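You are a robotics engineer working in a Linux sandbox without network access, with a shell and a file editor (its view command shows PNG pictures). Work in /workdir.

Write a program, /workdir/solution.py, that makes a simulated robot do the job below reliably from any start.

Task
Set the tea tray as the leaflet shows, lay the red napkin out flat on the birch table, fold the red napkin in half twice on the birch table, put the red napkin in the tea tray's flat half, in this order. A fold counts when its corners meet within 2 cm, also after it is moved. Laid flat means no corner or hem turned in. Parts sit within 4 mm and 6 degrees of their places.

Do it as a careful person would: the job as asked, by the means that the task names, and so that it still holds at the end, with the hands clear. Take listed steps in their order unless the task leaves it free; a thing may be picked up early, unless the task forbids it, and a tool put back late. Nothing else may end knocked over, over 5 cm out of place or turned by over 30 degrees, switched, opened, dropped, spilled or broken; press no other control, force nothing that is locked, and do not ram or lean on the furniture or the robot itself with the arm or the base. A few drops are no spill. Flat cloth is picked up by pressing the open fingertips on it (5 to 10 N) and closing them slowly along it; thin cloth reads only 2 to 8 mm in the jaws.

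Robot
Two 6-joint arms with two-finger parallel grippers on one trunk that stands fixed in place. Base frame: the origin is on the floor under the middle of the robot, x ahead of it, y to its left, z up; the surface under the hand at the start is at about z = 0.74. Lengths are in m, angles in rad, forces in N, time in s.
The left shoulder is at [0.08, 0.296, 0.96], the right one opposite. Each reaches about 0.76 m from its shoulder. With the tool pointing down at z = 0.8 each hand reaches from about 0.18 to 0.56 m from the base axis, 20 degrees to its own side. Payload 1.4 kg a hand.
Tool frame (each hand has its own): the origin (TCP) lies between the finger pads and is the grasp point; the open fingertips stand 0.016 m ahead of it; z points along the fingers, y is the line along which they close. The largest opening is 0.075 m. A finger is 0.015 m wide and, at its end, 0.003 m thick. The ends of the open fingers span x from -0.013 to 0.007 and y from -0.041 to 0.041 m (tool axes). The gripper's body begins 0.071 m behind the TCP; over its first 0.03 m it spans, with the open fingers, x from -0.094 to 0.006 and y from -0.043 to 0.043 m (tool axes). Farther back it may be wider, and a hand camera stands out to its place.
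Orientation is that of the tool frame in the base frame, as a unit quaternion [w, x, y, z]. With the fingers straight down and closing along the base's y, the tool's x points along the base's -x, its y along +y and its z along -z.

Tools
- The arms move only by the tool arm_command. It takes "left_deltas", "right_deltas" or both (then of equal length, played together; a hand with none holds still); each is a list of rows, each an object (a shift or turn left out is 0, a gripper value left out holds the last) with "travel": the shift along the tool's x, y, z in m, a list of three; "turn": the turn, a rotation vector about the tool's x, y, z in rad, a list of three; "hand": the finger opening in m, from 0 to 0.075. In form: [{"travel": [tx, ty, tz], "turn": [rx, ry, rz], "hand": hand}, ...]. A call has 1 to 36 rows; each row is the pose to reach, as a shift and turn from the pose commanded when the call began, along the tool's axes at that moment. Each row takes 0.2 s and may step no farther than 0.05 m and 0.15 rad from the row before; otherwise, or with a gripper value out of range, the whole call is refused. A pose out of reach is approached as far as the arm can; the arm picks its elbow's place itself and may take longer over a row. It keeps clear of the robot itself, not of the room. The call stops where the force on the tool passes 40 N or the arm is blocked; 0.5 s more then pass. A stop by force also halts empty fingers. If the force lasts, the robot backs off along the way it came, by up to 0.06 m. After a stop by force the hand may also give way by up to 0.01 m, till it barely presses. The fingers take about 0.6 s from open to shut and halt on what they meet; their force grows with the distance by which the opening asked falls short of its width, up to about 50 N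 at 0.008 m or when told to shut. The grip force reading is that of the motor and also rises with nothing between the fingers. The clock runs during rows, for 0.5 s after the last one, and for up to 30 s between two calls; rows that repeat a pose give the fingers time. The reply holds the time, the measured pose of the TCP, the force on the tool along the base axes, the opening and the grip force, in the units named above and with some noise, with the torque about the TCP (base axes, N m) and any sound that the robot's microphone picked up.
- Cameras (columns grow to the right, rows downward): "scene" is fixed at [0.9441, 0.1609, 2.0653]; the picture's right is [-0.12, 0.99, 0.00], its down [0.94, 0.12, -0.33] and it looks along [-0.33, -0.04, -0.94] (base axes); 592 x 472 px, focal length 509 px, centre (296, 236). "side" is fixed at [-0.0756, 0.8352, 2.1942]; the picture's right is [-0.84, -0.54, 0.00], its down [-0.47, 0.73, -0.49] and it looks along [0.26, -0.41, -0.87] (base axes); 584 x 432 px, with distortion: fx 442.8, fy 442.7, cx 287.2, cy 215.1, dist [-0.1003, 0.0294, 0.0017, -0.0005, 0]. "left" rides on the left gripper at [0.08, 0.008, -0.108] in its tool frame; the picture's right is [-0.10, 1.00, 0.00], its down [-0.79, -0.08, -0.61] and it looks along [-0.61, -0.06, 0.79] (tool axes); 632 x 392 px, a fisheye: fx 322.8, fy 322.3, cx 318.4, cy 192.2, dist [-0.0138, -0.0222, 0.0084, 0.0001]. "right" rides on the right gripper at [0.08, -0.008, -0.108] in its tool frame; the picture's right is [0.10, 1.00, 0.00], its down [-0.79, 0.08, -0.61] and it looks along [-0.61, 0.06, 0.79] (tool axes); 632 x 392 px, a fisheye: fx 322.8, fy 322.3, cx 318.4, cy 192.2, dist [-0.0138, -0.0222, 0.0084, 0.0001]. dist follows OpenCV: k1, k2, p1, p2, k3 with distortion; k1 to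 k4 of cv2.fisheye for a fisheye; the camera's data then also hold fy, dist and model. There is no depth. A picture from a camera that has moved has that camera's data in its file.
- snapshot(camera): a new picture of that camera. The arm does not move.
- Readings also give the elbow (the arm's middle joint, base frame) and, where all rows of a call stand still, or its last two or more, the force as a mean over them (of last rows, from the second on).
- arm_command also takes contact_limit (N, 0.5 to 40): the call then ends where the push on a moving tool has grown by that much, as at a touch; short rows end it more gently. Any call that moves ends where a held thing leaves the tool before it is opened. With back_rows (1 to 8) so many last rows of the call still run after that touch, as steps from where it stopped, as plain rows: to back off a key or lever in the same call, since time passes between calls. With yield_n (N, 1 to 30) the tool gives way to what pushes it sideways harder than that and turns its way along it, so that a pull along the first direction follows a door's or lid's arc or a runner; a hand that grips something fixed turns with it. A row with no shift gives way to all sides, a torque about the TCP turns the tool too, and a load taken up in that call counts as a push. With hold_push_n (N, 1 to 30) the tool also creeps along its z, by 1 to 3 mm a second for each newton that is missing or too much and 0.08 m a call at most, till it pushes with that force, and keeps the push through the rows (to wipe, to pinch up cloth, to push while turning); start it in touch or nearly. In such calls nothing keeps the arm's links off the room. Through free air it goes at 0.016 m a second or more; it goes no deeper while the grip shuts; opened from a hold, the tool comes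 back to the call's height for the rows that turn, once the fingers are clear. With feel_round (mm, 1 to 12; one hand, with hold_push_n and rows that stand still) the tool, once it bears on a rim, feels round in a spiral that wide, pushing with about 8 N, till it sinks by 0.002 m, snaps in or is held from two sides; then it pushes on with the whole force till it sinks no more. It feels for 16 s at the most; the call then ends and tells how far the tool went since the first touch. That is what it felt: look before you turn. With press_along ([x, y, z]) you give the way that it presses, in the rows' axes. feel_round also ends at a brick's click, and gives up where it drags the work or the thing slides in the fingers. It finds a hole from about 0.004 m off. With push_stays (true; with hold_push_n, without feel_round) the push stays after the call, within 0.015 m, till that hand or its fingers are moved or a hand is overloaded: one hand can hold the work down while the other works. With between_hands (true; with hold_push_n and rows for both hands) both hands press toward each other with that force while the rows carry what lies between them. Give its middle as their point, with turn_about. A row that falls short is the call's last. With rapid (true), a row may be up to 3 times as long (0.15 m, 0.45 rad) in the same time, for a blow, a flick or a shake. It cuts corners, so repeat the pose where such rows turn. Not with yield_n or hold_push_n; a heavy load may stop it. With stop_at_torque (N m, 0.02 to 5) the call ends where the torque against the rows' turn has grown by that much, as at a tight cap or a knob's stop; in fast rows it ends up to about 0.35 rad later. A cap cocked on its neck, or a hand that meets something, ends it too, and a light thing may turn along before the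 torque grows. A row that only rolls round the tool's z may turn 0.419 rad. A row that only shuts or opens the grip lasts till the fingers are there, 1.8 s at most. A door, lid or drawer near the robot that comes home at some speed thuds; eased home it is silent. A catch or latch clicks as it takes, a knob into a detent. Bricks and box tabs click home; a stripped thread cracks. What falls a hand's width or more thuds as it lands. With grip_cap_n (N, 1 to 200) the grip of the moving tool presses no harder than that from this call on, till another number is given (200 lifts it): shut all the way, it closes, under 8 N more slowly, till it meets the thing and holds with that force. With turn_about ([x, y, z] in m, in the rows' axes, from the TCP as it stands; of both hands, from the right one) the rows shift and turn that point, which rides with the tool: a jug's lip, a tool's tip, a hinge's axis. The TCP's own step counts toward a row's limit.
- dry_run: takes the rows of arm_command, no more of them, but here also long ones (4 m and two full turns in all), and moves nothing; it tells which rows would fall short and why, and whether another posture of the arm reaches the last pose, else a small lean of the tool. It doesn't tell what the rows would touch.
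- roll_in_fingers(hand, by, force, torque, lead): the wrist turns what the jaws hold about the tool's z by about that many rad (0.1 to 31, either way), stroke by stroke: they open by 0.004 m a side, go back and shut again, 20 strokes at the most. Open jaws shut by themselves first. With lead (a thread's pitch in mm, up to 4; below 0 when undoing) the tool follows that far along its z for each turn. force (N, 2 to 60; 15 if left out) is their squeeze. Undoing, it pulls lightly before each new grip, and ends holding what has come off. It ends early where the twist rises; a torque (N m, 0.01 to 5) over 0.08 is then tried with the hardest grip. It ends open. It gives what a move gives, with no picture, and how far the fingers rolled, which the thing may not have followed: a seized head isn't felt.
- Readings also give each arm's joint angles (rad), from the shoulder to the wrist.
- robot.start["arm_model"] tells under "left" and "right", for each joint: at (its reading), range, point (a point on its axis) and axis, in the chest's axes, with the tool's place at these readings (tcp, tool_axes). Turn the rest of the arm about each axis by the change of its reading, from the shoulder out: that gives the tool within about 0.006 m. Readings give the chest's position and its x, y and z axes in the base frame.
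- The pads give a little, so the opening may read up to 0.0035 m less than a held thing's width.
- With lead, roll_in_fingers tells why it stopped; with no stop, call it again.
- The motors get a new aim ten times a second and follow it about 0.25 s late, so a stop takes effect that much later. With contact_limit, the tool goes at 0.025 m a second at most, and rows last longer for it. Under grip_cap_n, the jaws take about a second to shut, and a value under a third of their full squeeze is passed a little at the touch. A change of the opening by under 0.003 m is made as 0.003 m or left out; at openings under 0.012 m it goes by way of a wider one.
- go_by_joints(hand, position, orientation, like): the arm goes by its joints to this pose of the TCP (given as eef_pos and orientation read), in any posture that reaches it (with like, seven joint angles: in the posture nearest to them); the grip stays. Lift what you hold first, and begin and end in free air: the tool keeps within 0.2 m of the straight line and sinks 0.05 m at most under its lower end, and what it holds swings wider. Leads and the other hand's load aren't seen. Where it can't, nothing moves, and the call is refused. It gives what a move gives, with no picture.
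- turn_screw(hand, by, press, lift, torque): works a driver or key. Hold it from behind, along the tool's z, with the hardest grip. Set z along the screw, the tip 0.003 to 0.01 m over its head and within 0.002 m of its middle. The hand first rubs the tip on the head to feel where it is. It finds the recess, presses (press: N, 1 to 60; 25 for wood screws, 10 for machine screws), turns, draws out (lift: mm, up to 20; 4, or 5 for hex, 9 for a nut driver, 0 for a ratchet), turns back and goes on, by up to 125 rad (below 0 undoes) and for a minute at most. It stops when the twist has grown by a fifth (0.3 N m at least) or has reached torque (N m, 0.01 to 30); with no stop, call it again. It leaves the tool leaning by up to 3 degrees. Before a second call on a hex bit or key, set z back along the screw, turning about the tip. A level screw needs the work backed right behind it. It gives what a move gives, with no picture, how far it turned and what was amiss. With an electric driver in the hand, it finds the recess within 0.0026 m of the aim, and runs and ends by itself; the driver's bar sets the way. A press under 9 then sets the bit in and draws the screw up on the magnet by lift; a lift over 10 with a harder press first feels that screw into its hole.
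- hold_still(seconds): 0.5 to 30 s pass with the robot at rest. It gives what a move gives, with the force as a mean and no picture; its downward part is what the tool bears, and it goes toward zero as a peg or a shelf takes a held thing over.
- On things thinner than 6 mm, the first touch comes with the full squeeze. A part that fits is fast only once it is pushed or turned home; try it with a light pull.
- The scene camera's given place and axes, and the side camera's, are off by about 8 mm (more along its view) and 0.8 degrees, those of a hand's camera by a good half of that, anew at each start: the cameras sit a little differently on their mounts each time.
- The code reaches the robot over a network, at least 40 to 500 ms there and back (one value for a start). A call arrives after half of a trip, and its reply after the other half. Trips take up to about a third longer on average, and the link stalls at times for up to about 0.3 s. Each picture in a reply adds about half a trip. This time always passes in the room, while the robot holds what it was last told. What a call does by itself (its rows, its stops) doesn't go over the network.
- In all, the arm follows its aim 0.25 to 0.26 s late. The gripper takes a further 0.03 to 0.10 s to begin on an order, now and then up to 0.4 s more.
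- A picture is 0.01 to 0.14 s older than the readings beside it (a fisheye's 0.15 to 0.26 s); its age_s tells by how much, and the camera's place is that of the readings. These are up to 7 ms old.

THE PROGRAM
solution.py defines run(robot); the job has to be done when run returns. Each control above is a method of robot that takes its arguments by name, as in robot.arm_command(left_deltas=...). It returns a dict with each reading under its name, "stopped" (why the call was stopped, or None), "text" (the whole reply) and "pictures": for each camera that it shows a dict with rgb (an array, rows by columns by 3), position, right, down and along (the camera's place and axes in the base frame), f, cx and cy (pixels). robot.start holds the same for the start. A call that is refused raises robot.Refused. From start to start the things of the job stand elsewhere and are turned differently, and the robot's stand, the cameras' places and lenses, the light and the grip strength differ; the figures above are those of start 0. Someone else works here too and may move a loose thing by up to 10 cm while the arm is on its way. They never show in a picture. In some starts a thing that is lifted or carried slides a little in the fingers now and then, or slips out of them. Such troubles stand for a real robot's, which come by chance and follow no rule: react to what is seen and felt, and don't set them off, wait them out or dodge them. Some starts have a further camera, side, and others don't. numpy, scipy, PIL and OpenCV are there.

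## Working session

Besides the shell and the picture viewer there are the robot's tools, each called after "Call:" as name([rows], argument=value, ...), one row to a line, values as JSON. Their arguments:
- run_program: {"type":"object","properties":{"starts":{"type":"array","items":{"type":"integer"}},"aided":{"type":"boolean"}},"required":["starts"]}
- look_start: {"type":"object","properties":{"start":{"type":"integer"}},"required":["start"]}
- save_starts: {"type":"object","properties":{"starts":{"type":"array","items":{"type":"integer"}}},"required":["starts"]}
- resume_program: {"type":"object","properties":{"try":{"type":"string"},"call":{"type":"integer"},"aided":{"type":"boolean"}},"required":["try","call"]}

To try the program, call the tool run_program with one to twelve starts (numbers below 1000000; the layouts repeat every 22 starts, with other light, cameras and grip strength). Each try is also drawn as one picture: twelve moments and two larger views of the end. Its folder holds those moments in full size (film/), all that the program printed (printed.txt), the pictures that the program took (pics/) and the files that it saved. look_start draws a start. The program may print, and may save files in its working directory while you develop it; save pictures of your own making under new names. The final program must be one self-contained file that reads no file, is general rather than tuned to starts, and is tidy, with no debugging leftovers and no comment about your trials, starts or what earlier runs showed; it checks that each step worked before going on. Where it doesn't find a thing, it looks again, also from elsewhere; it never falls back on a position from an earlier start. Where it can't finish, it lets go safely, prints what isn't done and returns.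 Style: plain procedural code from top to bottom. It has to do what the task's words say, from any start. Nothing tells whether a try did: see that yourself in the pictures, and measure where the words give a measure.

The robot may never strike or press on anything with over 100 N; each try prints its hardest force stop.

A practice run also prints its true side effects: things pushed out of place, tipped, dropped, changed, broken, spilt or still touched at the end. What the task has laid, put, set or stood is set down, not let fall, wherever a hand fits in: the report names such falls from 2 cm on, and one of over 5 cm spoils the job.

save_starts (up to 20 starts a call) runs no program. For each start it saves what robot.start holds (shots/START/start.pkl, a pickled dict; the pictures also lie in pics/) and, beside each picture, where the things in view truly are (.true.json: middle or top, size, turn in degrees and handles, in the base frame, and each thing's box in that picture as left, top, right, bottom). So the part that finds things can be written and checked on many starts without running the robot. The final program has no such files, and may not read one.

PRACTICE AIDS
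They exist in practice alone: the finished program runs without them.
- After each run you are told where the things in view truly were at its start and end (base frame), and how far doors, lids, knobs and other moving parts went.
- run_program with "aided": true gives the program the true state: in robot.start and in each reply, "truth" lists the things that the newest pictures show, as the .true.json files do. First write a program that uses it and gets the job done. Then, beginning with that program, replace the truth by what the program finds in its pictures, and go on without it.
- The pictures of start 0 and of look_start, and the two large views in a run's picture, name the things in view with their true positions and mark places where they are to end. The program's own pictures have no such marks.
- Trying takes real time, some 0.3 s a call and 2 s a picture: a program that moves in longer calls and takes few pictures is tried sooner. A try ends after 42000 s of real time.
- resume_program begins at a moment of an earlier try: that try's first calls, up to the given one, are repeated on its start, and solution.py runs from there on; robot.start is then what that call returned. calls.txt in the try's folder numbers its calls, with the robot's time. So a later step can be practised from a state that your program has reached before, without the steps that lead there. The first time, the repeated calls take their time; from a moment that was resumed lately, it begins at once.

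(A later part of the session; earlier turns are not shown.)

```bash
cd /workdir && cat src/f_hands.py
```

```text
# ---------------------------------------------------------------- planning moves with cloth

PINCH = 0.055                              # the opening from which a pleat is taken up
STROKE = 0.004                             # the opening with which cloth is stroked
STIFFNESS = np.array([340, 350, 350, 35, 18, 12])       # of the joints, in N m per rad
GIVE = 0.00015                             # of the links, in m per N


def fingertips(spot, azimuth, lean, level=0.0):
    """The tool's pose when its fingertips are `level` over a spot of the table."""
    axes = tool(azimuth, lean)
    return pose((spot[0], spot[1], TABLE_Z + level) - axes @ (np.clip(0.04 * lean, -0.006, 0.007), 0, TIP), axes)


TURNS, LEANS = (values.ravel() * DEG for values in np.meshgrid(np.arange(0, 360, 15), np.r_[-30:41:10, 48]))
SLIDING = 2 * np.maximum(np.abs(LEANS) - 12 * DEG, 0) ** 2       # the fault of fingers that slide as they press
BODY_POINTS = np.vstack([HAND_POINTS[HAND_POINTS[:, 2] < -0.02], box_corners((-0.08, -0.005), (-0.035, 0.035), (-0.2,))])
# Balls (x, y, z, radius) that hold a hand and its camera.
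HAND_BALLS = np.vstack([(-0.003, 0, 0.002, 0.016), (-0.012, 0, -0.025, 0.025), (-0.028, 0, -0.052, 0.033),
                        np.c_[box_corners((-0.022, -0.066), (-0.018, 0.018), (-0.095,)), [0.032] * 4],
                        (-0.044, 0, -0.13, 0.045), (0.025, 0, -0.12, 0.015), (0.05, 0, -0.12, 0.015), (0.088, 0, -0.118, 0.025)])


def arm_balls(w, hand, frames):
    """Balls that hold an arm from its elbow on, for each of many tool poses: their middles and radii."""
    arm = w["arms"][hand]
    swing, lift, elbow, bend = solve_joints(arm, frames).T[:4, :, None]
    out, pitch = np.c_[toward(arm["signs"][0] * swing[:, 0]), 0 * swing], bend + lift + elbow - np.pi / 2
    wrist = at_each(frames, arm["wrist"][None])[:, 0]
    knuckle = wrist - arm["link"] * (np.cos(pitch) * out - np.sin(pitch) * UP)
    elbow = (arm["base"] + arm["shoulder"][0] * out + arm["shoulder"][2] * UP
             + arm["upper"] * (np.sin(lift) * out + np.cos(lift) * UP))
    links = np.concatenate([np.linspace(elbow, knuckle, 6, axis=1), np.linspace(wrist, knuckle, 2, False, axis=1)], 1)
    return np.concatenate([links, at_each(frames, HAND_BALLS[:, :3])], 1), np.r_[[0.048] * 8, HAND_BALLS[:, 3]]


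def apart_marks(w, frames):
    """Marks for how far the arms keep apart, with each of the left one's tool poses and each of the right one's."""
    (left, radii), (right, _) = (arm_balls(w, hand, np.array(frames[hand])) for hand in HANDS)
    gaps = cdist(left.reshape(-1, 3), right.reshape(-1, 3)).reshape(len(left), len(radii), len(right), len(radii))
    return ((gaps - radii).min(3) - radii[:, None]).min(1) / 0.025 - 0.7


def pose_marks(w, hand, frames):
    """Marks for tool poses: 1 where the arm is well within its range and clear of things, below 0 where it isn't."""
    points = at_each(frames, BODY_POINTS)
    x, y, z = np.moveaxis(apply(inverse(on_table(w["places"]["table"])), points), -1, 0)
    leaflet, bench = np.max([-x, -0.18 - y, z - 0.28], 0).min(-1), np.maximum(y + TABLE[1] + 0.08, z - 0.2).min(-1)
    gaps = np.min([clearance(w, points), plate_clearance(points), leaflet, bench], 0)
    return np.minimum(np.minimum(joint_room(w, hand, frames) / 0.12, gaps / 0.012), 1)


TIP_POSES = np.array([fingertips((0, 0), turn + np.pi / 2, lean, -TABLE_Z) for turn, lean in zip(TURNS, LEANS)])


def tool_choices(w, hand, spot, closing=0.0, level=0.0, roll=(0, 0, 0), which=slice(None)):
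    """Poses with the fingertips on a spot, for each lean and each turn from a closing direction; and their marks."""
    frames = pose(np.r_[spot, TABLE_Z + level], rot(roll) @ rot(closing * UP)) @ TIP_POSES[which]
    return frames, pose_marks(w, hand, frames) - 0.3 * LEANS[which] ** 2


def stances(w, spots, closings, faults, level=0.0, roll=(0, 0, 0)):
    """The likeliest of each hand's tool choices, given their faults: indices, poses, and a mark for each pair.

    A hand with no spot stays where it is.
    """
    indices, frames, marks = {}, {}, {}
    for hand in HANDS:
        indices[hand], frames[hand], marks[hand] = np.zeros(1, int), aim(w, hand)[None], np.ones(1)
        if hand in spots:
            which = np.flatnonzero(faults[hand] < 1)
            poses, worth = tool_choices(w, hand, spots[hand], closings[hand], level, roll, which)
            best = np.argsort(faults[hand][which] - worth)[:max(1, min(40, np.sum(worth > 0)))]
            indices[hand], frames[hand], marks[hand] = which[best], poses[best], worth[best]
    return indices, frames, np.minimum(np.minimum.outer(marks["left"], marks["right"]), apart_marks(w, frames))


def reaching(w, hand, target):
    """A pose in the air, with the fingers pointed farther outward if the arm needs that."""
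    tip = apply(target, UP * TIP)
    axis = unit(np.cross(tip - w["arms"][hand]["base"], UP))
    pitches = np.arange(0, 80, 5) * DEG
    poses = np.tile(pose(-tip) @ target, (len(pitches), 1, 1))
    poses[:, :3] = Rotation.from_rotvec(pitches[:, None] * axis).as_matrix() @ poses[:, :3]
    poses[:, :3, 3] += tip
    return poses[(pose_marks(w, hand, poses) - 0.5 * pitches).argmax()]


def routes_of(w, starts, ends, turn, trail, steps):
    """Poses that take the hands from `starts` to `ends`, turning round each other by `turn`.

    A step is the share of the way, a shift along `trail` and a rise.
    """
    first, last = (np.mean([frame[:3, 3] for frame in frames.values()], 0) for frames in (starts, ends))
    return {hand: [starts[hand]] + [reaching(
        w, hand, pose(first + share * (last - first) + np.r_[ahead * trail, up], rot(share * turn * UP))
        @ between(pose(-first) @ starts[hand], inverse(pose(last, rot(turn * UP))) @ ends[hand], share))
        for share, ahead, up in steps] for hand in starts}


def route_mark(w, routes):
    """A mark for moving one or both hands through their lists of poses."""
    count = max(map(len, routes.values()))
    apart_mark = np.diag(apart_marks(w, {hand: routes.get(hand, [aim(w, hand)] * count) for hand in HANDS})).min()
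    return min(apart_mark, *(pose_marks(w, hand, np.array(route)).min() for hand, route in routes.items()))


def plan_carry(w, spots, closings, choices, strictness, level=0.008):
    """The best way to take cloth at `spots` (one per hand) and bring it to one of `choices`.

    A choice is its worth, the hands' spots and closing directions at the end, the cloth's turn, the direction in
    which it trails, the rotation vector by which the fingers are then tilted, and the steps of the route.
    `strictness` weighs the left and the right hand's keeping to their closing directions, and not twisting the cloth.
    Returns a mark and the routes.
    """
    askew = {hand: weight * wrapped(TURNS, np.pi) ** 2 + SLIDING for hand, weight in zip(HANDS, strictness)}
    twisted = strictness[2] * wrapped(TURNS - TURNS[:, None]) ** 2 + 0.05 * (LEANS - LEANS[:, None]) ** 2
    taken, firsts, taking = stances(w, spots, closings, askew)
    pairs = np.argwhere(taking > 0)
    best = (-np.inf, None)
    for worth, ends, directions, turn, trail, tilt, steps in sorted(choices, key=lambda choice: -choice[0]):
        if not len(pairs) or worth + taking.max() <= best[0]:
            break
        faults = {hand: (hand in spots) * (askew[hand][:, None] + twisted)[taken[hand]] for hand in HANDS}
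        laid, lasts, laying = stances(w, ends, directions, {hand: faults[hand].min(0) for hand in ends}, level, tilt)
        left, right = (faults[hand][:, laid[hand]][pairs[:, side]] for side, hand in enumerate(HANDS))
        worths = worth - (left[:, :, None] + right[:, None]) / 2
        hopes = worths + np.minimum(taking[taking > 0][:, None, None], np.where(laying > 0, laying, -np.inf))
        for _ in range(3):
            pair, *last = where = np.unravel_index(hopes.argmax(), hopes.shape)
            if hopes[where] <= best[0]:
                break
            routes = routes_of(w, *({hand: frames[hand][picks[HANDS.index(hand)]] for hand in spots}
                                    for frames, picks in ((firsts, pairs[pair]), (lasts, last))), turn, trail, steps)
            mark = route_mark(w, routes)
            if mark > 0 and min(hopes[where], worths[where] + mark) > best[0]:
                best = (min(hopes[where], worths[where] + mark), routes)
            alike = [abs(wrapped(TURNS[taken[hand][pairs[:, side]]] - TURNS[taken[hand][pairs[pair, side]]])) < 0.8
                     for side, hand in enumerate(HANDS)]
            hopes[alike[0] & alike[1]] = -np.inf
    return best


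def plan_slide(w, paths, closings=None):
    """The best routes for sliding fingertips through lists of spots on the table, and a mark for them.

    `closings` gives the direction in which the fingers are to close at each spot.
    """
    count, frames, marks = max(map(len, paths.values())), {}, {}
    faults = SLIDING / 2 + 0.1 * LEANS ** 2 + bool(closings) * wrapped(TURNS, np.pi) ** 2
    for hand in HANDS:
        frames[hand], marks[hand] = np.tile(aim(w, hand), (count, 1, 1, 1)), np.ones(1)
        if hand in paths:
            poses, worths = zip(*(tool_choices(w, hand, *stop) for stop in zip(paths[hand], closings or [0] * count)))
            worth = np.min(worths, 0)
            worth = np.where(worth > -0.1, 0.1 * worth + np.minimum(worth, 0.5) - faults, -np.inf)
            best = np.argsort(-worth)[:60]
            frames[hand], marks[hand] = np.array(poses)[:, best], worth[best]
    gaps = np.min([apart_marks(w, {hand: frames[hand][stop] for hand in HANDS}) for stop in range(count)], 0)
    pairs = np.minimum(np.where(gaps > 0, gaps, -np.inf), np.minimum.outer(*marks.values())) + 0.01 * np.add.outer(*marks.values())
    picks = dict(zip(HANDS, np.unravel_index(pairs.argmax(), pairs.shape)))
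    return pairs.max(), {hand: list(frames[hand][:, picks[hand]]) for hand in paths}


def go_high(w, targets, width, level=TRAVEL_Z):
    """Take hands to their poses by the high route: together, or one by one where they might meet. True if they are there."""
    for way in ((1, 0, 0), (0, 1, 0.5), (1, 1, 1), None):
        routes = {hand: high_route(w, hand, target, level) for hand, target in targets.items()}
        turns = [list(routes)]
        if len(routes) > 1:
            marks = np.minimum(apart_marks(w, {hand: [aim(w, hand)] + routes[hand] for hand in HANDS}), 2)
            orders = [np.diag(marks), np.r_[marks[:, 0], marks[-1]], np.r_[marks[0], marks[:, -1]]]
            turns = [turns, [["left"], ["right"]], [["right"], ["left"]]][np.argmax([order.mean() for order in orders])]
        if all([move_hands(w, {hand: routes[hand] for hand in turn}, grips={hand: width for hand in turn}, rest=1)
                for turn in turns]):
            return True
        for hand in targets if way else ():
            outward = np.multiply(way, (1, np.sign(w["arms"][hand]["base"][1]), 1))
            move(w, hand, shifted(aim(w, hand), 0.04 * outward), speed=0.08)
    return False


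# ---------------------------------------------------------------- handling cloth

def settle(w, hands=HANDS):
    come_to_rest(w)
    w["commanded"].update({hand: read_pose(w, hand) for hand in hands})


def tip_of(frame):
    return apply(frame, UP * TIP)


def has_cloth(w, hand):
    return 0.0009 < opening(w, hand) < 0.02


def cloth_shift(w, view, red, spot):
    """How far the cloth round a spot lies from where a map has it, as a picture shows it; also how well that fits."""
    xs, ys = map_axes(w)
    row, column = int((spot[0] - xs[0]) / CELL), int((spot[1] - ys[0]) / CELL)
    seen = np.pad(red_map(w, view), 100)[row + 60:row + 141, column + 60:column + 141]
    known = np.pad(red, 100)[row + 35:row + 166, column + 35:column + 166]
    fits = cv2.matchTemplate(known, seen, cv2.TM_CCORR) / max(1, np.abs(seen).sum())
    shifts = -grid((25 * CELL, CELL), (25 * CELL, CELL))
    best = np.argmax(fits.ravel() - np.linalg.norm(shifts, axis=1))
    return shifts[best], fits.ravel()[best]


def hover(w, targets, red, width, smooth=False):
    """Bring the fingertips over their poses on the cloth. Returns the poses as corrected by a look, or None if the
    cloth isn't as the map has it. A `smooth` napkin's outline tells each hand exactly where it is."""
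    if not go_high(w, {hand: shifted(target, 0.06 * UP) for hand, target in targets.items()}, width):
        return None
    come_to_rest(w)
    targets, hems = dict(targets), hems_of(napkin_outline(w, red))
    for hand, target in targets.items():
        view = look(w, hand, *[hems] * smooth)
        shift, fits = cloth_shift(w, view, red, tip_of(target))
        print("  cloth shift", hand, np.round(shift * 1000), round(float(fits), 2), round(overlap(w, view, red), 2))  #DBG
        if fits < 0.7 or smooth and overlap(w, view, red) < 0.6:
            return None
        targets[hand] = target if smooth else shifted(target, np.r_[shift, 0])
    for level in (0.025, 0.011)[:1 + smooth]:
        if not move_hands(w, {hand: [shifted(target, level * UP)] for hand, target in targets.items()}, 0.04):
            return None
        settle(w, targets)
    return targets


def overlap(w, view, red):
    """The share of the napkin, in a picture or on a map, on which the two agree."""
    seen = red_map(w, view)
    either = (seen * red != 0) & (np.maximum(seen, red) > 0)
    return np.sum(either & (seen == red)) / max(1, either.sum())


def pressing(w, hand, frame, force):
    """The pose to ask for so that fingertips that touch the table in a pose press straight down on it."""
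    arm = w["arms"][hand]
    q = solve_joints(arm, frame)
    heights = np.array([tip_of(forward(arm, q + step)[0])[2] for step in 1e-4 * np.eye(7, 6)])
    bent = forward(arm, q - force * (heights[:6] - heights[6]) / 1e-4 / STIFFNESS)[0]
    return shifted(bent @ inverse(forward(arm, q)[0]) @ frame, -GIVE * force * UP)


def press(w, targets, forces):
    """Press fingertips on the cloth, from just over it. Returns the poses in which they touch it."""
    touching = dict(targets)
    print("  above", {hand[0]: np.round((tip_of(hand_pose(w, hand)) - tip_of(targets[hand])) * 1000, 1) for hand in targets})  #DBG
    for share in (0.5, 1, 1):
        move_hands(w, {hand: [pressing(w, hand, frame, share * forces[hand])] for hand, frame in touching.items()},
                   0.03, rest=2)
        for hand, frame in touching.items():
            rise = tip_of(hand_pose(w, hand))[2] + GIVE * share * forces[hand] - tip_of(frame)[2]
            touching[hand] = shifted(frame, rise * UP)
        print("  press", {hand[0]: (np.round((tip_of(hand_pose(w, hand)) - tip_of(targets[hand])) * 1000, 1), w["reading"][hand + "_ft_force"][2], round(float(np.arcsin(hand_pose(w, hand)[2, 1]) / DEG), 1)) for hand in targets})  #DBG
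    return touching


def pinch(w, touching, drifts):
    """Close pressing fingertips slowly along the cloth. The hands move by `drifts` as they close."""
    pressed, wide = {hand: aim(w, hand) for hand in touching}, {hand: opening(w, hand) for hand in touching}
    for share in np.r_[np.linspace(0, 1, 8)[1:], 1]:
        play(w, {hand: [shifted(frame, share * drifts[hand])] for hand, frame in pressed.items()},
             {hand: (1 - share) * wide[hand] for hand in touching}, grip_cap_n=200)
    print("  pinch", {hand[0]: (opening(w, hand), np.round((tip_of(hand_pose(w, hand)) - tip_of(touching[hand])) * 1000, 1)) for hand in touching})  #DBG
    move_hands(w, {hand: [shifted(frame, drifts[hand] + 0.003 * UP)] for hand, frame in touching.items()}, 0.05)


def withdraw(w, hands, width=0.02):
    """Open the fingers a little and draw them back from the cloth."""
    play(w, {hand: [aim(w, hand)] * 2 for hand in hands}, {hand: max(width, opening(w, hand)) for hand in hands})
    routes = {}
    for hand in hands:
        ways = unit(np.linspace(-aim(w, hand)[:3, 2], UP + (0.4, 0, 0), 6))
        frames = near_poses(aim(w, hand), 0.05 * ways)
        routes[hand] = [frames[np.argmax(np.minimum(pose_marks(w, hand, frames), 0.5) - 0.02 * np.arange(6))]]
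    move_hands(w, routes, speed=0.06)
    settle(w, hands)


def let_down(w, hands, trail, width=0.04):
    """Let go of a crease: the finger on the side where the cloth trails stays, the other one moves away over the table."""
    shares, paths = np.linspace(0, 1, 6)[1:], {}
    for hand in hands:
        closing = aim(w, hand)[:3, 1]
        away = np.r_[-np.sign(closing[:2] @ trail) * closing[:2], abs(closing[2])]
        paths[hand] = [shifted(aim(w, hand), share * width / 2 * away) for share in shares]
    play(w, paths, {hand: shares * width for hand in hands})
    withdraw(w, hands)


def open_on_table(w, hand, outward=(0, 0)):
    """Let a pleat go by opening the fingers while they press on it, which spreads it out again."""
    here, shares = aim(w, hand), np.r_[np.zeros(7), np.linspace(0, 1, 5)]
    play(w, {hand: [shifted(here, np.r_[outward, 0] * share) for share in shares]}, {hand: shares * PINCH},
         hold_push_n=4, press_along=(-here[2, :3]).tolist())


def take_cloth(w, red, routes, forces, width=PINCH, smooth=False, give=0):
    """Pinch the cloth where the routes begin. True if each hand holds it; else it is left lying."""
    middle = np.mean([tip_of(route[0]) for route in routes.values()], 0)
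    drifts = {hand: give * unit(middle - tip_of(route[0])) for hand, route in routes.items()}
    targets = hover(w, {hand: shifted(route[0], -drifts[hand]) for hand, route in routes.items()}, red, width, smooth)
    if targets is None:
        return False
    pinch(w, press(w, targets, forces), drifts)
    if holding(w, routes):
        return True
    for hand in routes:
        open_on_table(w, hand)
    withdraw(w, list(routes))
    return False


def slide(w, red, options, closings=None):
    """Press fingertips on the cloth and slide it along the table. Of the `options`, each a list of spots per hand,
    an early one that is well within reach is taken. With `closings` the fingers are open. True if it was done."""
    plans = [plan_slide(w, paths, closings) for paths in options]
    mark, routes = plans[np.argmax([plan[0] - 0.03 * rank for rank, plan in enumerate(plans)])]
    print("  slide", round(mark, 2), describe(routes), {h[0]: np.round(table_coords(w, [apply(p, UP * TIP)[:2] for p in r]), 2).tolist() for h, r in routes.items()})  #DBG
    width = OPEN if closings else STROKE
    targets = mark > -np.inf and hover(w, {hand: route[0] for hand, route in routes.items()}, red, width)
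    if not targets or not move_hands(w, {hand: [shifted(targets[hand], 0.006 * UP)] for hand in routes}, 0.04):
        return False
    for hand, route in routes.items():
        lagging = route[:-1] + [shifted(route[-1], 0.01 * unit(route[-1][:3, 3] - route[-2][:3, 3]))]
        routes[hand] = [shifted(step, (aim(w, hand) - route[0])[:3, 3]) for step in lagging]
    length = sum(max(apart(*route[leg:leg + 2])[0] for route in routes.values()) for leg in range(len(lagging) - 1))
    paths = rows_along(routes, max(0.04, length / 5))
    done = play(w, {hand: routes[hand][:1] * 7 + path[:29] for hand, path in paths.items()}, hold_push_n=3)
    withdraw(w, list(routes), width)
    return done


def span(w, where):
    return np.subtract(*(apply(where(w, hand), UP * TIP) for hand in HANDS))


def pull_taut(w, routes, lag):
    """Part the hands till the cloth holds them back by `lag`; returns the routes, kept that far apart."""
    settle(w)
    for _ in range(7):
        step = 0.007 * unit(span(w, aim))
        move_hands(w, {hand: [shifted(aim(w, hand), side * step)] for hand, side in zip(HANDS, (1, -1))}, 0.05, rest=3)
        if np.linalg.norm(span(w, aim)) - np.linalg.norm(span(w, hand_pose)) > lag or not holding(w, HANDS):
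            break
    planned = np.subtract(*(apply(routes[hand][-1], UP * TIP) for hand in HANDS))
    step = (unit(planned) * np.linalg.norm(span(w, aim)) - planned) / 2
    print("  taut", _, np.round(np.linalg.norm([span(w, aim), span(w, hand_pose), planned], axis=1) * 1000))  #DBG
    return {hand: [shifted(frame, side * step) for frame in routes[hand]] for hand, side in zip(HANDS, (1, -1))}


def holding(w, hands):
    return all(has_cloth(w, hand) for hand in hands)


def carry(w, routes, speed, lag=0):
    """Follow routes with the cloth, pulling it taut at their highest step. True if it was held all the way.

    If it slips from one hand, the other still lays it down.
    """
    top = 1 + max(range(len(routes["left" if "left" in routes else "right"])),
                  key=lambda index: round(min(apply(route[index], UP * TIP)[2] for route in routes.values()), 2) + index * 1e-4)
    done = move_hands(w, {hand: route[1:top] for hand, route in routes.items()}, speed, rest=2)
    routes = {hand: route[top:] for hand, route in routes.items()}
    if lag and holding(w, routes):
        routes = pull_taut(w, routes, lag)
    shot(w, "hang", list(routes))  #DBG
    for _ in range(3):
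        if move_hands(w, routes, 0.8 * speed, rest=2):
            return done and holding(w, routes)
        done, routes = False, {hand: route[-1:] for hand, route in routes.items()}
    return False
```

```bash
cd /workdir && cat src/g_lay.py src/h_fold.py
```

```text
# ---------------------------------------------------------------- laying the napkin flat

MIDDLE = -0.295                            # the napkin is worked on this far from the table's middle line
LAYING = [(0.1, 0, 0.05), (0.4, 0.1, 0.16), (0.7, 0.2, 0.23), (1, 0.31, 0.255), (1, 0.23, 0.18), (1, 0.15, 0.1),
          (1, 0.075, 0.035), (1, 0, 0)]


def table_spot(w, ahead, aside):
    """A spot given by its distance from the table's near edge and from its middle line."""
    return apply(on_table(w["places"]["table"]), (ahead - TABLE[0], aside, 0))[:2]


def table_coords(w, spots):
    """The distances of spots from the table's near edge and from its middle line."""
    return turned(np.asarray(spots) - w["places"]["table"][:2], -w["places"]["table"][2]) + (TABLE[0], 0)


def rim_of(middle, angle, halves):
    """Points round a rectangle."""
    points = grid((1, 0.25), (1, 0.25))
    return middle + turned(points[np.abs(points).max(1) == 1] * halves, angle)


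def free_room(w, spots):
    """How far some spots keep from the tray, the drying board and the leaflet; and from the table's edges."""
    tray, board, table = (turned(spots - w["places"][name][:2], -w["places"][name][2]) for name in ("tray", "board", "table"))
    things = [np.max(np.abs(tray) - TRAY, -1), np.max(np.abs(board) - BOARD, -1), np.max((0, -0.18) - table, -1)]
    return np.min(things), np.min(np.array(TABLE) - np.abs(table))


def crease_spots(middle, across, reach):
    """The hands' spots on a line: the left hand's to the left, as seen along the direction `across`."""
    return {hand: middle + side * reach * toward(across + np.pi / 2) for hand, side in zip(HANDS, (1, -1))}


def crease_mark(w, middle, across, reach):
    """How well the hands can take the two ends of a crease."""
    askew = {hand: 30 * wrapped(TURNS, np.pi) ** 2 + SLIDING for hand in HANDS}
    which, _, marks = stances(w, crease_spots(middle, across, reach), {hand: across for hand in HANDS}, askew)
    return np.max(marks - np.add.outer(*(askew[hand][which[hand]] for hand in HANDS)) / 2)


def tipped(trail, angle):
    """The rotation vector that tilts fingers which point down toward a direction."""
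    return angle * np.cross(np.r_[toward(trail), 0], UP)


def plan_lay(w, spots, closings):
    """The best way to hang the napkin up by spots on two opposite hems, whichever hand takes which, and to draw it over
    the table till the part above the hands is past the near edge: a mark and the routes."""
    plans, ahead = [], w["places"]["table"][2]
    for hands in (HANDS, HANDS[::-1]):
        taken = dict(zip(hands, spots))
        turn = wrapped(ahead - bearing(taken["left"] - taken["right"]) + np.pi / 2)
        choices = [(-0.3 * (hands != HANDS) - 3 * abs(aside) - 0.3 * abs(tip_over),
                    crease_spots(table_spot(w, -0.012, MIDDLE + aside), ahead, SIDE / 2 - 0.015),
                    {hand: ahead for hand in HANDS}, turn, toward(ahead), tipped(ahead, tip_over), LAYING)
                   for aside, tip_over in grid((0.02, 0.02), (30 * DEG, 15 * DEG))]
        plans.append(plan_carry(w, taken, dict(zip(hands, closings)), choices, (4, 4, 1), 0.032))
    return max(plans, key=lambda plan: plan[0])


def lay_by_hem(w, red, routes):
    """Hang the napkin up and draw it down onto the table. False if it couldn't be taken."""
    if not take_cloth(w, red, routes, {hand: 7 for hand in routes}):
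        return False
    along = unit(routes["left"][-1][:3, 3] - routes["right"][-1][:3, 3])
    slack = {hand: route[:1] + [shifted(step, -0.02 * side * along) for step in route[1:]]
             for (hand, route), side in zip(sorted(routes.items()), (1, -1))}
    carry(w, slack, 0.15, 0.014)
    shot(w, "laid", HANDS)  #DBG
    withdraw(w, HANDS, 0.03)
    return True


def full_square(outline):
    """The corners that the napkin would have if all of its outline that isn't turned in stayed where it is."""
    def corners_of(x):
        return x[:2] + np.array([(0, 0), (1, 0), (1, 1), (0, 1)]) @ toward(x[2:]) * SIDE

    def misfit(x):
        gaps = beyond(corners_of(x), outline) / 0.003
        return np.r_[np.where(gaps > 0, gaps / 2, np.tanh(gaps / 2)), (x[3] - x[2] - np.pi / 2) / DEG / 2]

    corners = four_corners(outline)
    starts = [np.r_[corner, angle, angle + np.pi / 2] for corner, side in zip(corners, bearing(sides_of(corners)))
              for angle in (side, side - 8 * DEG)]
    return corners_of(min((least_squares(misfit, start, max_nfev=30) for start in starts), key=lambda found: found.cost).x)


def is_flat(outline):
    """Whether an outline is that of the whole napkin: four full, straight hems that end in sharp corners."""
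    corners = four_corners(outline)
    sharp = corner_marks(outline)[0][(tips_of(outline)[:, None] + np.arange(-4, 5)) % len(outline)].max(1)
    return (max(cdist(corners, outline).min(1).max(), np.abs(beyond(corners, outline)).max()) < 0.0135
            and sharp.min() > 0.16 and np.linalg.norm(sides_of(corners), axis=1).min() > SIDE - 0.011)


def near_side(w, outline):
    """The left and the right end of the side that is nearest to the robot."""
    points = full_square(outline) if area_of(outline) > 0.75 * SIDE ** 2 else outline
    ahead, aside = table_coords(w, points).T
    return np.array([points[np.argmax(side * aside - 1.2 * ahead)] for side in (1, -1)])


def spread(w, red, outline):
    """Draw a heap out by the near corner on its roomier side."""
    marks, inward = corner_marks(outline)
    ahead, aside = table_coords(w, outline).T
    side = np.sign(MIDDLE - aside.mean())
    corner = max(likely_corners(outline), key=lambda index: marks[index] + 8 * (side * aside[index] - ahead[index]))
    path = [outline[corner] + 0.028 * toward(inward[corner]), table_spot(w, 0.075, MIDDLE - 0.025 + 0.17 * side)]
    slide(w, red, [{hand: path} for hand in HANDS])


def push_over_edge(w, red, outline, depth, back):
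    """With a hand near each side, `depth` behind the near hem, stretch the napkin and slide that hem over the table's
    edge, where what is turned under falls open. With `back`, draw it up again."""
    ends, options = near_side(w, outline), []
    along = unit(ends[0] - ends[1])
    behind, aside = cross(outline - ends.mean(0), along), (outline - ends.mean(0)) @ along
    for depth in depth - np.array([0, 0.02, 0.04]):
        sides = aside[np.abs(behind - min(depth, 0.7 * behind.max())) < 0.004]
        sides = np.array([sides.max() - 0.04, sides.min() + 0.04])
        stretch = np.clip(0.12 - (sides[0] - sides[1]) / 2, 0.005, 0.03)
        options.append({hand: [ends.mean(0) + side * along + depth * turned(along, -np.pi / 2)]
                        + [table_spot(w, ahead, MIDDLE + side + sign * stretch) for ahead in [0.03] + back * [depth + 0.04]]
                        for hand, side, sign in zip(HANDS, sides, (1, -1))})
    return slide(w, red, options)


def draw_up(w, red, outline, dip):
    """Take the napkin near its far side, let it down over the table's edge by `dip` more, and draw it up onto the table."""
    ahead, aside = table_coords(w, outline).T
    far = ahead[np.abs(aside - aside.mean()) < 0.045]
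    far, corners = far[far > ahead.mean()].min(), four_corners(outline)
    askew = wrapped(bearing(sides_of(corners)[np.argmax((corners + sides_of(corners) / 2)[:, 0])]), np.pi / 2)
    askew *= area_of(outline) > 0.7 * SIDE ** 2
    paths = [[table_spot(w, far - inset, aside.mean()), table_spot(w, max(0.04, far - inset - dip), aside.mean()),
              table_spot(w, min(SIDE + 0.045, far + 0.115) - inset, MIDDLE)] for inset in (0.055, 0.08, 0.105)]
    slide(w, red, [{"right": path} for path in paths], [np.pi / 2 + askew, np.pi / 2, np.pi / 2])


def stroke_out(w, red, outline, corner):
    """Stroke the napkin out toward a place that it doesn't reach: that draws out pleats and what is turned over."""
    nearest = outline[np.linalg.norm(outline - corner, axis=1).argmin()]
    way = unit(corner - nearest + 0.02 * unit(corner - outline.mean(0)))
    ends = [nearest + far * way for far in np.arange(0, min(0.07, 1.3 * np.linalg.norm(corner - nearest)), 0.005)]
    end = [end for end in ends if min(free_room(w, end[None])) > 0.02][-1:]
    if end:
        slide(w, red, [{hand: [nearest - inset * way] + end} for inset in (0.014, 0.03) for hand in HANDS])


def lay_by_best_hem(w, red, outline, inset):
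    """Lay the napkin by one of the hems that its outline suggests. False if none could be taken.

    The fingers take the hems on either side of it, clear of the corners, whose tips would stay bent.
    """
    best = (-np.inf, None)
    for mark, first, second in likely_hems(outline)[:4]:
        stretches = outline[(np.array([[first], [second]]) + np.outer((-1, 1), np.arange(12, 39))) % len(outline)]
        closings = bearing(stretches[:, -1] - stretches[:, 0])
        worth, routes = plan_lay(w, stretches.mean(1) + inset * toward(closings + (-np.pi / 2, np.pi / 2)), closings)
        print("  hem", round(mark, 2), np.round(table_coords(w, outline[[first, second]]), 2).tolist(), round(worth, 2), routes and describe(routes))  #DBG
        if routes:
            best = max(best, (max(worth, -1) + 4 * mark, routes), key=lambda plan: plan[0])
    return bool(best[1]) and lay_by_hem(w, red, best[1])


def shake_out(w, red, spot):
    """Lift the napkin by its top layer at a spot, so that its folds fall open, and draw it down again."""
    trails = w["places"]["table"][2] + np.array([-45, 45]) * DEG
    choices = [(0, table_spot(w, 0.09, MIDDLE - 0.15 * np.sin(trail)), trail) for trail in trails]
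    steps = [(0.1, 0, 0.05), (0.5, 0.12, 0.2), (1, 0.24, 0.3), (1, 0.12, 0.15), (1, 0, 0)]
    _, routes = max((plan_carry(w, {hand: spot}, {hand: 0}, [(worth, {hand: end}, {hand: 0}, 0, toward(trail), 0 * UP, steps)
                                                             for worth, end, trail in choices], (0, 0, 0.3), 0.015)
                     for hand in HANDS), key=lambda plan: plan[0])
    print("  shake", round(_, 2), routes and describe(routes))  #DBG
    if routes and take_cloth(w, red, routes, {hand: 6 for hand in routes}):
        carry(w, routes, 0.15)
        withdraw(w, list(routes), 0.03)


def lay_flat(w):
    """Lay the napkin out till it is flat. Returns its map and its outline."""
    done = []
    for _ in range(20):
        red, outline = see_napkin(w)
        area, square = area_of(outline) / SIDE ** 2, full_square(outline)
        square = square[np.argsort(square[:, 0])]
        lacks = cdist(square, outline).min(1)
        since = done[len(done) - done[::-1].index("lay"):] if "lay" in done else done
        shot(w, "flat", w["fixed"][:1]); checkpoint(w, "flat%d" % _); corners = four_corners(outline)  #DBG
        print("FLAT", done[-1:], round(area, 3), np.round(np.linalg.norm(sides_of(corners), axis=1) * 1000), np.round(cdist(corners, outline).min(1) * 1000), round(np.abs(beyond(corners, outline)).max() * 1000), "lacks", np.round(lacks * 1000))  #DBG
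        if done[-1:] == ["push"] or done[-1:] != ["spread"] and table_coords(w, outline)[:, 0].min() < 0.004:
            draw_up(w, red, outline, (done[-1:] == ["push"]) * (0.07 + 0.05 * (since.count("push") > 1)))
            done.append("draw")
        elif is_flat(outline):
            return red, outline
        elif area < 0.42 and "spread" not in since[-2:]:
            spread(w, red, outline)
            done.append("spread")
        elif area > 0.75 and lacks[2:].max() < 0.016 and since.count("push") < 2:
            if lacks.max() > 0.045 and "stroke" not in since[-2:]:
                stroke_out(w, red, outline, square[lacks.argmax()])
                done.append("stroke")
            else:
                push_over_edge(w, red, outline, 0.085, False)
                done.append("push")
        elif done[-1:] in (["comb"], ["draw"]):
            done.append("lay" if lay_by_best_hem(w, red, outline, 0.015 + 0.006 * ("miss" in since)) else "miss")
        else:
            push_over_edge(w, red, outline, 0.12, True)
            done.append("comb")


# ---------------------------------------------------------------- folding

BITE = 0.018                               # a pleat reaches this far up between the fingers
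HANG = SIDE / 2 - BITE                     # how far the hems hang below the fingertips


def lifted_to(far):
    """Steps that lift cloth by its crease till it hangs free, and carry it to `far` from where it is to end."""
    high = HANG + 0.035
    return [(0, 0, 0.4 * high), (0, 0, 0.8 * high)] + [(share, share * far, high) for share in (0.25, 0.5, 0.75, 1)]


def first_fold_places(w):
    """Ways to lay the first fold: the crease is drawn toward the robot's left, and some way on so that no hem stays
    rolled under. Each is (worth, the crease's middle, the direction across it, trailing sign, tip-over, steps)."""
    steps = lifted_to(0.2) + [(1, 0.19, HANG + 0.01), (1, 0.12, 0.075), (1, 0.055, 0.01), (1, 0, 0)]
    places = []
    for ahead, aside, across in grid((0.08, 0.02), (0.09, 0.03), (15 * DEG, 15 * DEG)) + (0.16, -0.25, -60 * DEG):
        middle = table_spot(w, ahead, aside)
        things, edges = free_room(w, rim_of(middle + 0.04 * toward(across), across, (SIDE / 4 + 0.04, SIDE / 2)))
        if things > 0.005 and edges > -0.07:
            worth = crease_mark(w, middle, across + np.pi / 2, SIDE / 4 - 0.01)
            worth += 0.5 * aside - 5 * max(0, 0.025 - things) - 3 * max(0, 0.01 - edges)
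            places.append((worth, middle - (SIDE / 4 - BITE) * toward(across), across, 1, 35 * DEG, steps))
    return places


def second_fold_places(w):
    """Ways to lay the second fold: it is drawn up over the table's near edge, which sweeps all four layers back."""
    places = []
    for ahead, aside, across, tip_over in grid((0.03, 0.015), (0.06, 0.03), (15 * DEG, 15 * DEG), (20 * DEG, 20 * DEG)):
        ahead, across, tip_over = ahead + 0.15, across + 15 * DEG, tip_over + 10 * DEG
        crease = table_spot(w, ahead, aside - 0.24)
        things, edges = free_room(w, rim_of(crease - (SIDE / 4 - BITE) * toward(across), across, (SIDE / 4, SIDE / 4)))
        behind = min(0.045 + SIDE / 4 * np.sin(across), table_spot(w, 0, aside - 0.24)[0] - PLATE[0] - 0.022)
        far = (ahead + behind) / np.cos(across)
        if things > 0.01 and behind > 0.02 + SIDE / 4 * np.sin(across):
            worth = 0.2 * tip_over - across + 2 * aside - 10 * max(0, 0.005 - edges) - 5 * max(0, 0.04 - things)
            steps = lifted_to(far) + [(1, far, HANG - 0.03), (1, 0.02, 0.02), (1, 0, 0)]
            places.append((worth, crease, across, -1, tip_over, steps))
    return places


def middle_line(middles, first, inset):
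    """The hands' spots on the line from the middle of a side to the middle of the opposite one."""
    left, right = middles[first], middles[first - 2]
    along = unit(left - right)
    return {"left": left - inset[0] * along, "right": right + inset[1] * along}


def plan_fold(w, lines, places):
    """The best way to fold along one of `lines` (the hands' spots on it) onto one of `places`: a mark and the routes."""
    plans = []
    for spots in lines:
        along = spots["left"] - spots["right"]
        closing, reach = bearing(along) - np.pi / 2, np.linalg.norm(along) / 2
        choices = [(worth, crease_spots(middle, across, reach), {hand: across for hand in HANDS},
                    wrapped(across - closing), sign * toward(across), tipped(across, sign * tip_over), steps)
                   for worth, middle, across, sign, tip_over, steps in places]
        plans.append(plan_carry(w, spots, {hand: closing for hand in HANDS}, choices, (30, 30, 3)))
    return max(plans, key=lambda plan: plan[0])


def fold(w, red, lines, places, forces, lag):
    """Lift the napkin by a middle line and lay it down with both halves trailing. True if that went as planned."""
    mark, routes = plan_fold(w, lines, places)
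    print("  fold", round(mark, 2), routes and describe(routes))  #DBG
    if not routes or not take_cloth(w, red, routes, forces, smooth=True):
        return False
    done = carry(w, routes, 0.1, lag)
    w["crease"] = [tip_of(hand_pose(w, hand))[:2] for hand in HANDS]
    let_down(w, HANDS, (tip_of(routes["left"][-2]) - tip_of(routes["left"][-1]))[:2])
    return done


def first_fold(w, red, outline):
    lines = [middle_line(side_middles(outline), first, (0.018, 0.018)) for first in range(4)]
    return fold(w, red, lines, first_fold_places(w), {"left": 8, "right": 8}, 0.012)


def creased_side(w, outline):
    """Which side of the folded napkin is the crease that the hands last held."""
    return np.linalg.norm(side_middles(outline) - np.mean(w["crease"], 0), axis=1).argmin()


def second_fold(w, red, outline):
    line = middle_line(side_middles(outline), creased_side(w, outline), (0.012, 0.006))
    return fold(w, red, [line], second_fold_places(w), {"left": 10, "right": 16}, 0)


# ---------------------------------------------------------------- putting the napkin in the tray

def tray_places(w, inward, inset, high):
    """Ways to draw the folded napkin by its closed corner over the tray's near right corner into the flat half."""
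    tray = w["places"]["tray"]
    trail = tray[2] - 135 * DEG
    steps = [(0, 0, 0.5 * high), (0.3, 0.08, high), (1, 0.27, high), (1, 0.2, high), (1, 0.1, 0.7 * high), (1, 0.03, 0.02), (1, 0, 0)]
    places = []
    for short in (0, 0.008, 0.016):
        corner = apply(on_table(tray), (TRAY_INSIDE[0] - 0.014 - short, INSERT_EDGE - 0.014 - short, 0))[:2]
        places += [(-20 * short - 0.3 * np.linalg.norm(tilt), {"left": corner + inset * toward(trail)}, {"left": trail + np.pi / 2},
                    wrapped(trail - inward), toward(trail), tilt, steps)
                   for tilt in (tipped(trail + np.pi / 2, angle * DEG) for angle in (0, 15, 30))]
    return places


def put_in_tray(w, red, outline, inset=0.025, high=0.07, force=5):
    corners = four_corners(outline)
    closed = np.linalg.norm(corners - w["crease"][0], axis=1).argmin()
    inward = unit(corners[closed - 2] - corners[closed])
    mark, routes = plan_carry(w, {"left": corners[closed] + inset * inward}, {"left": bearing(inward) + np.pi / 2},
                              tray_places(w, bearing(inward), inset, high), (30, 30, 3), TRAY_FLOOR + 0.005)
    print("  to tray", round(mark, 2), routes and describe(routes))  #DBG
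    if not routes or not take_cloth(w, red, routes, {"left": force}, OPEN, True):
        return False
    shot(w, "taken", ["left"])  #DBG
    done = carry(w, routes, 0.08)
    shot(w, "laid", ["left"])  #DBG
    withdraw(w, ["left"], 0.035)
    return done
```

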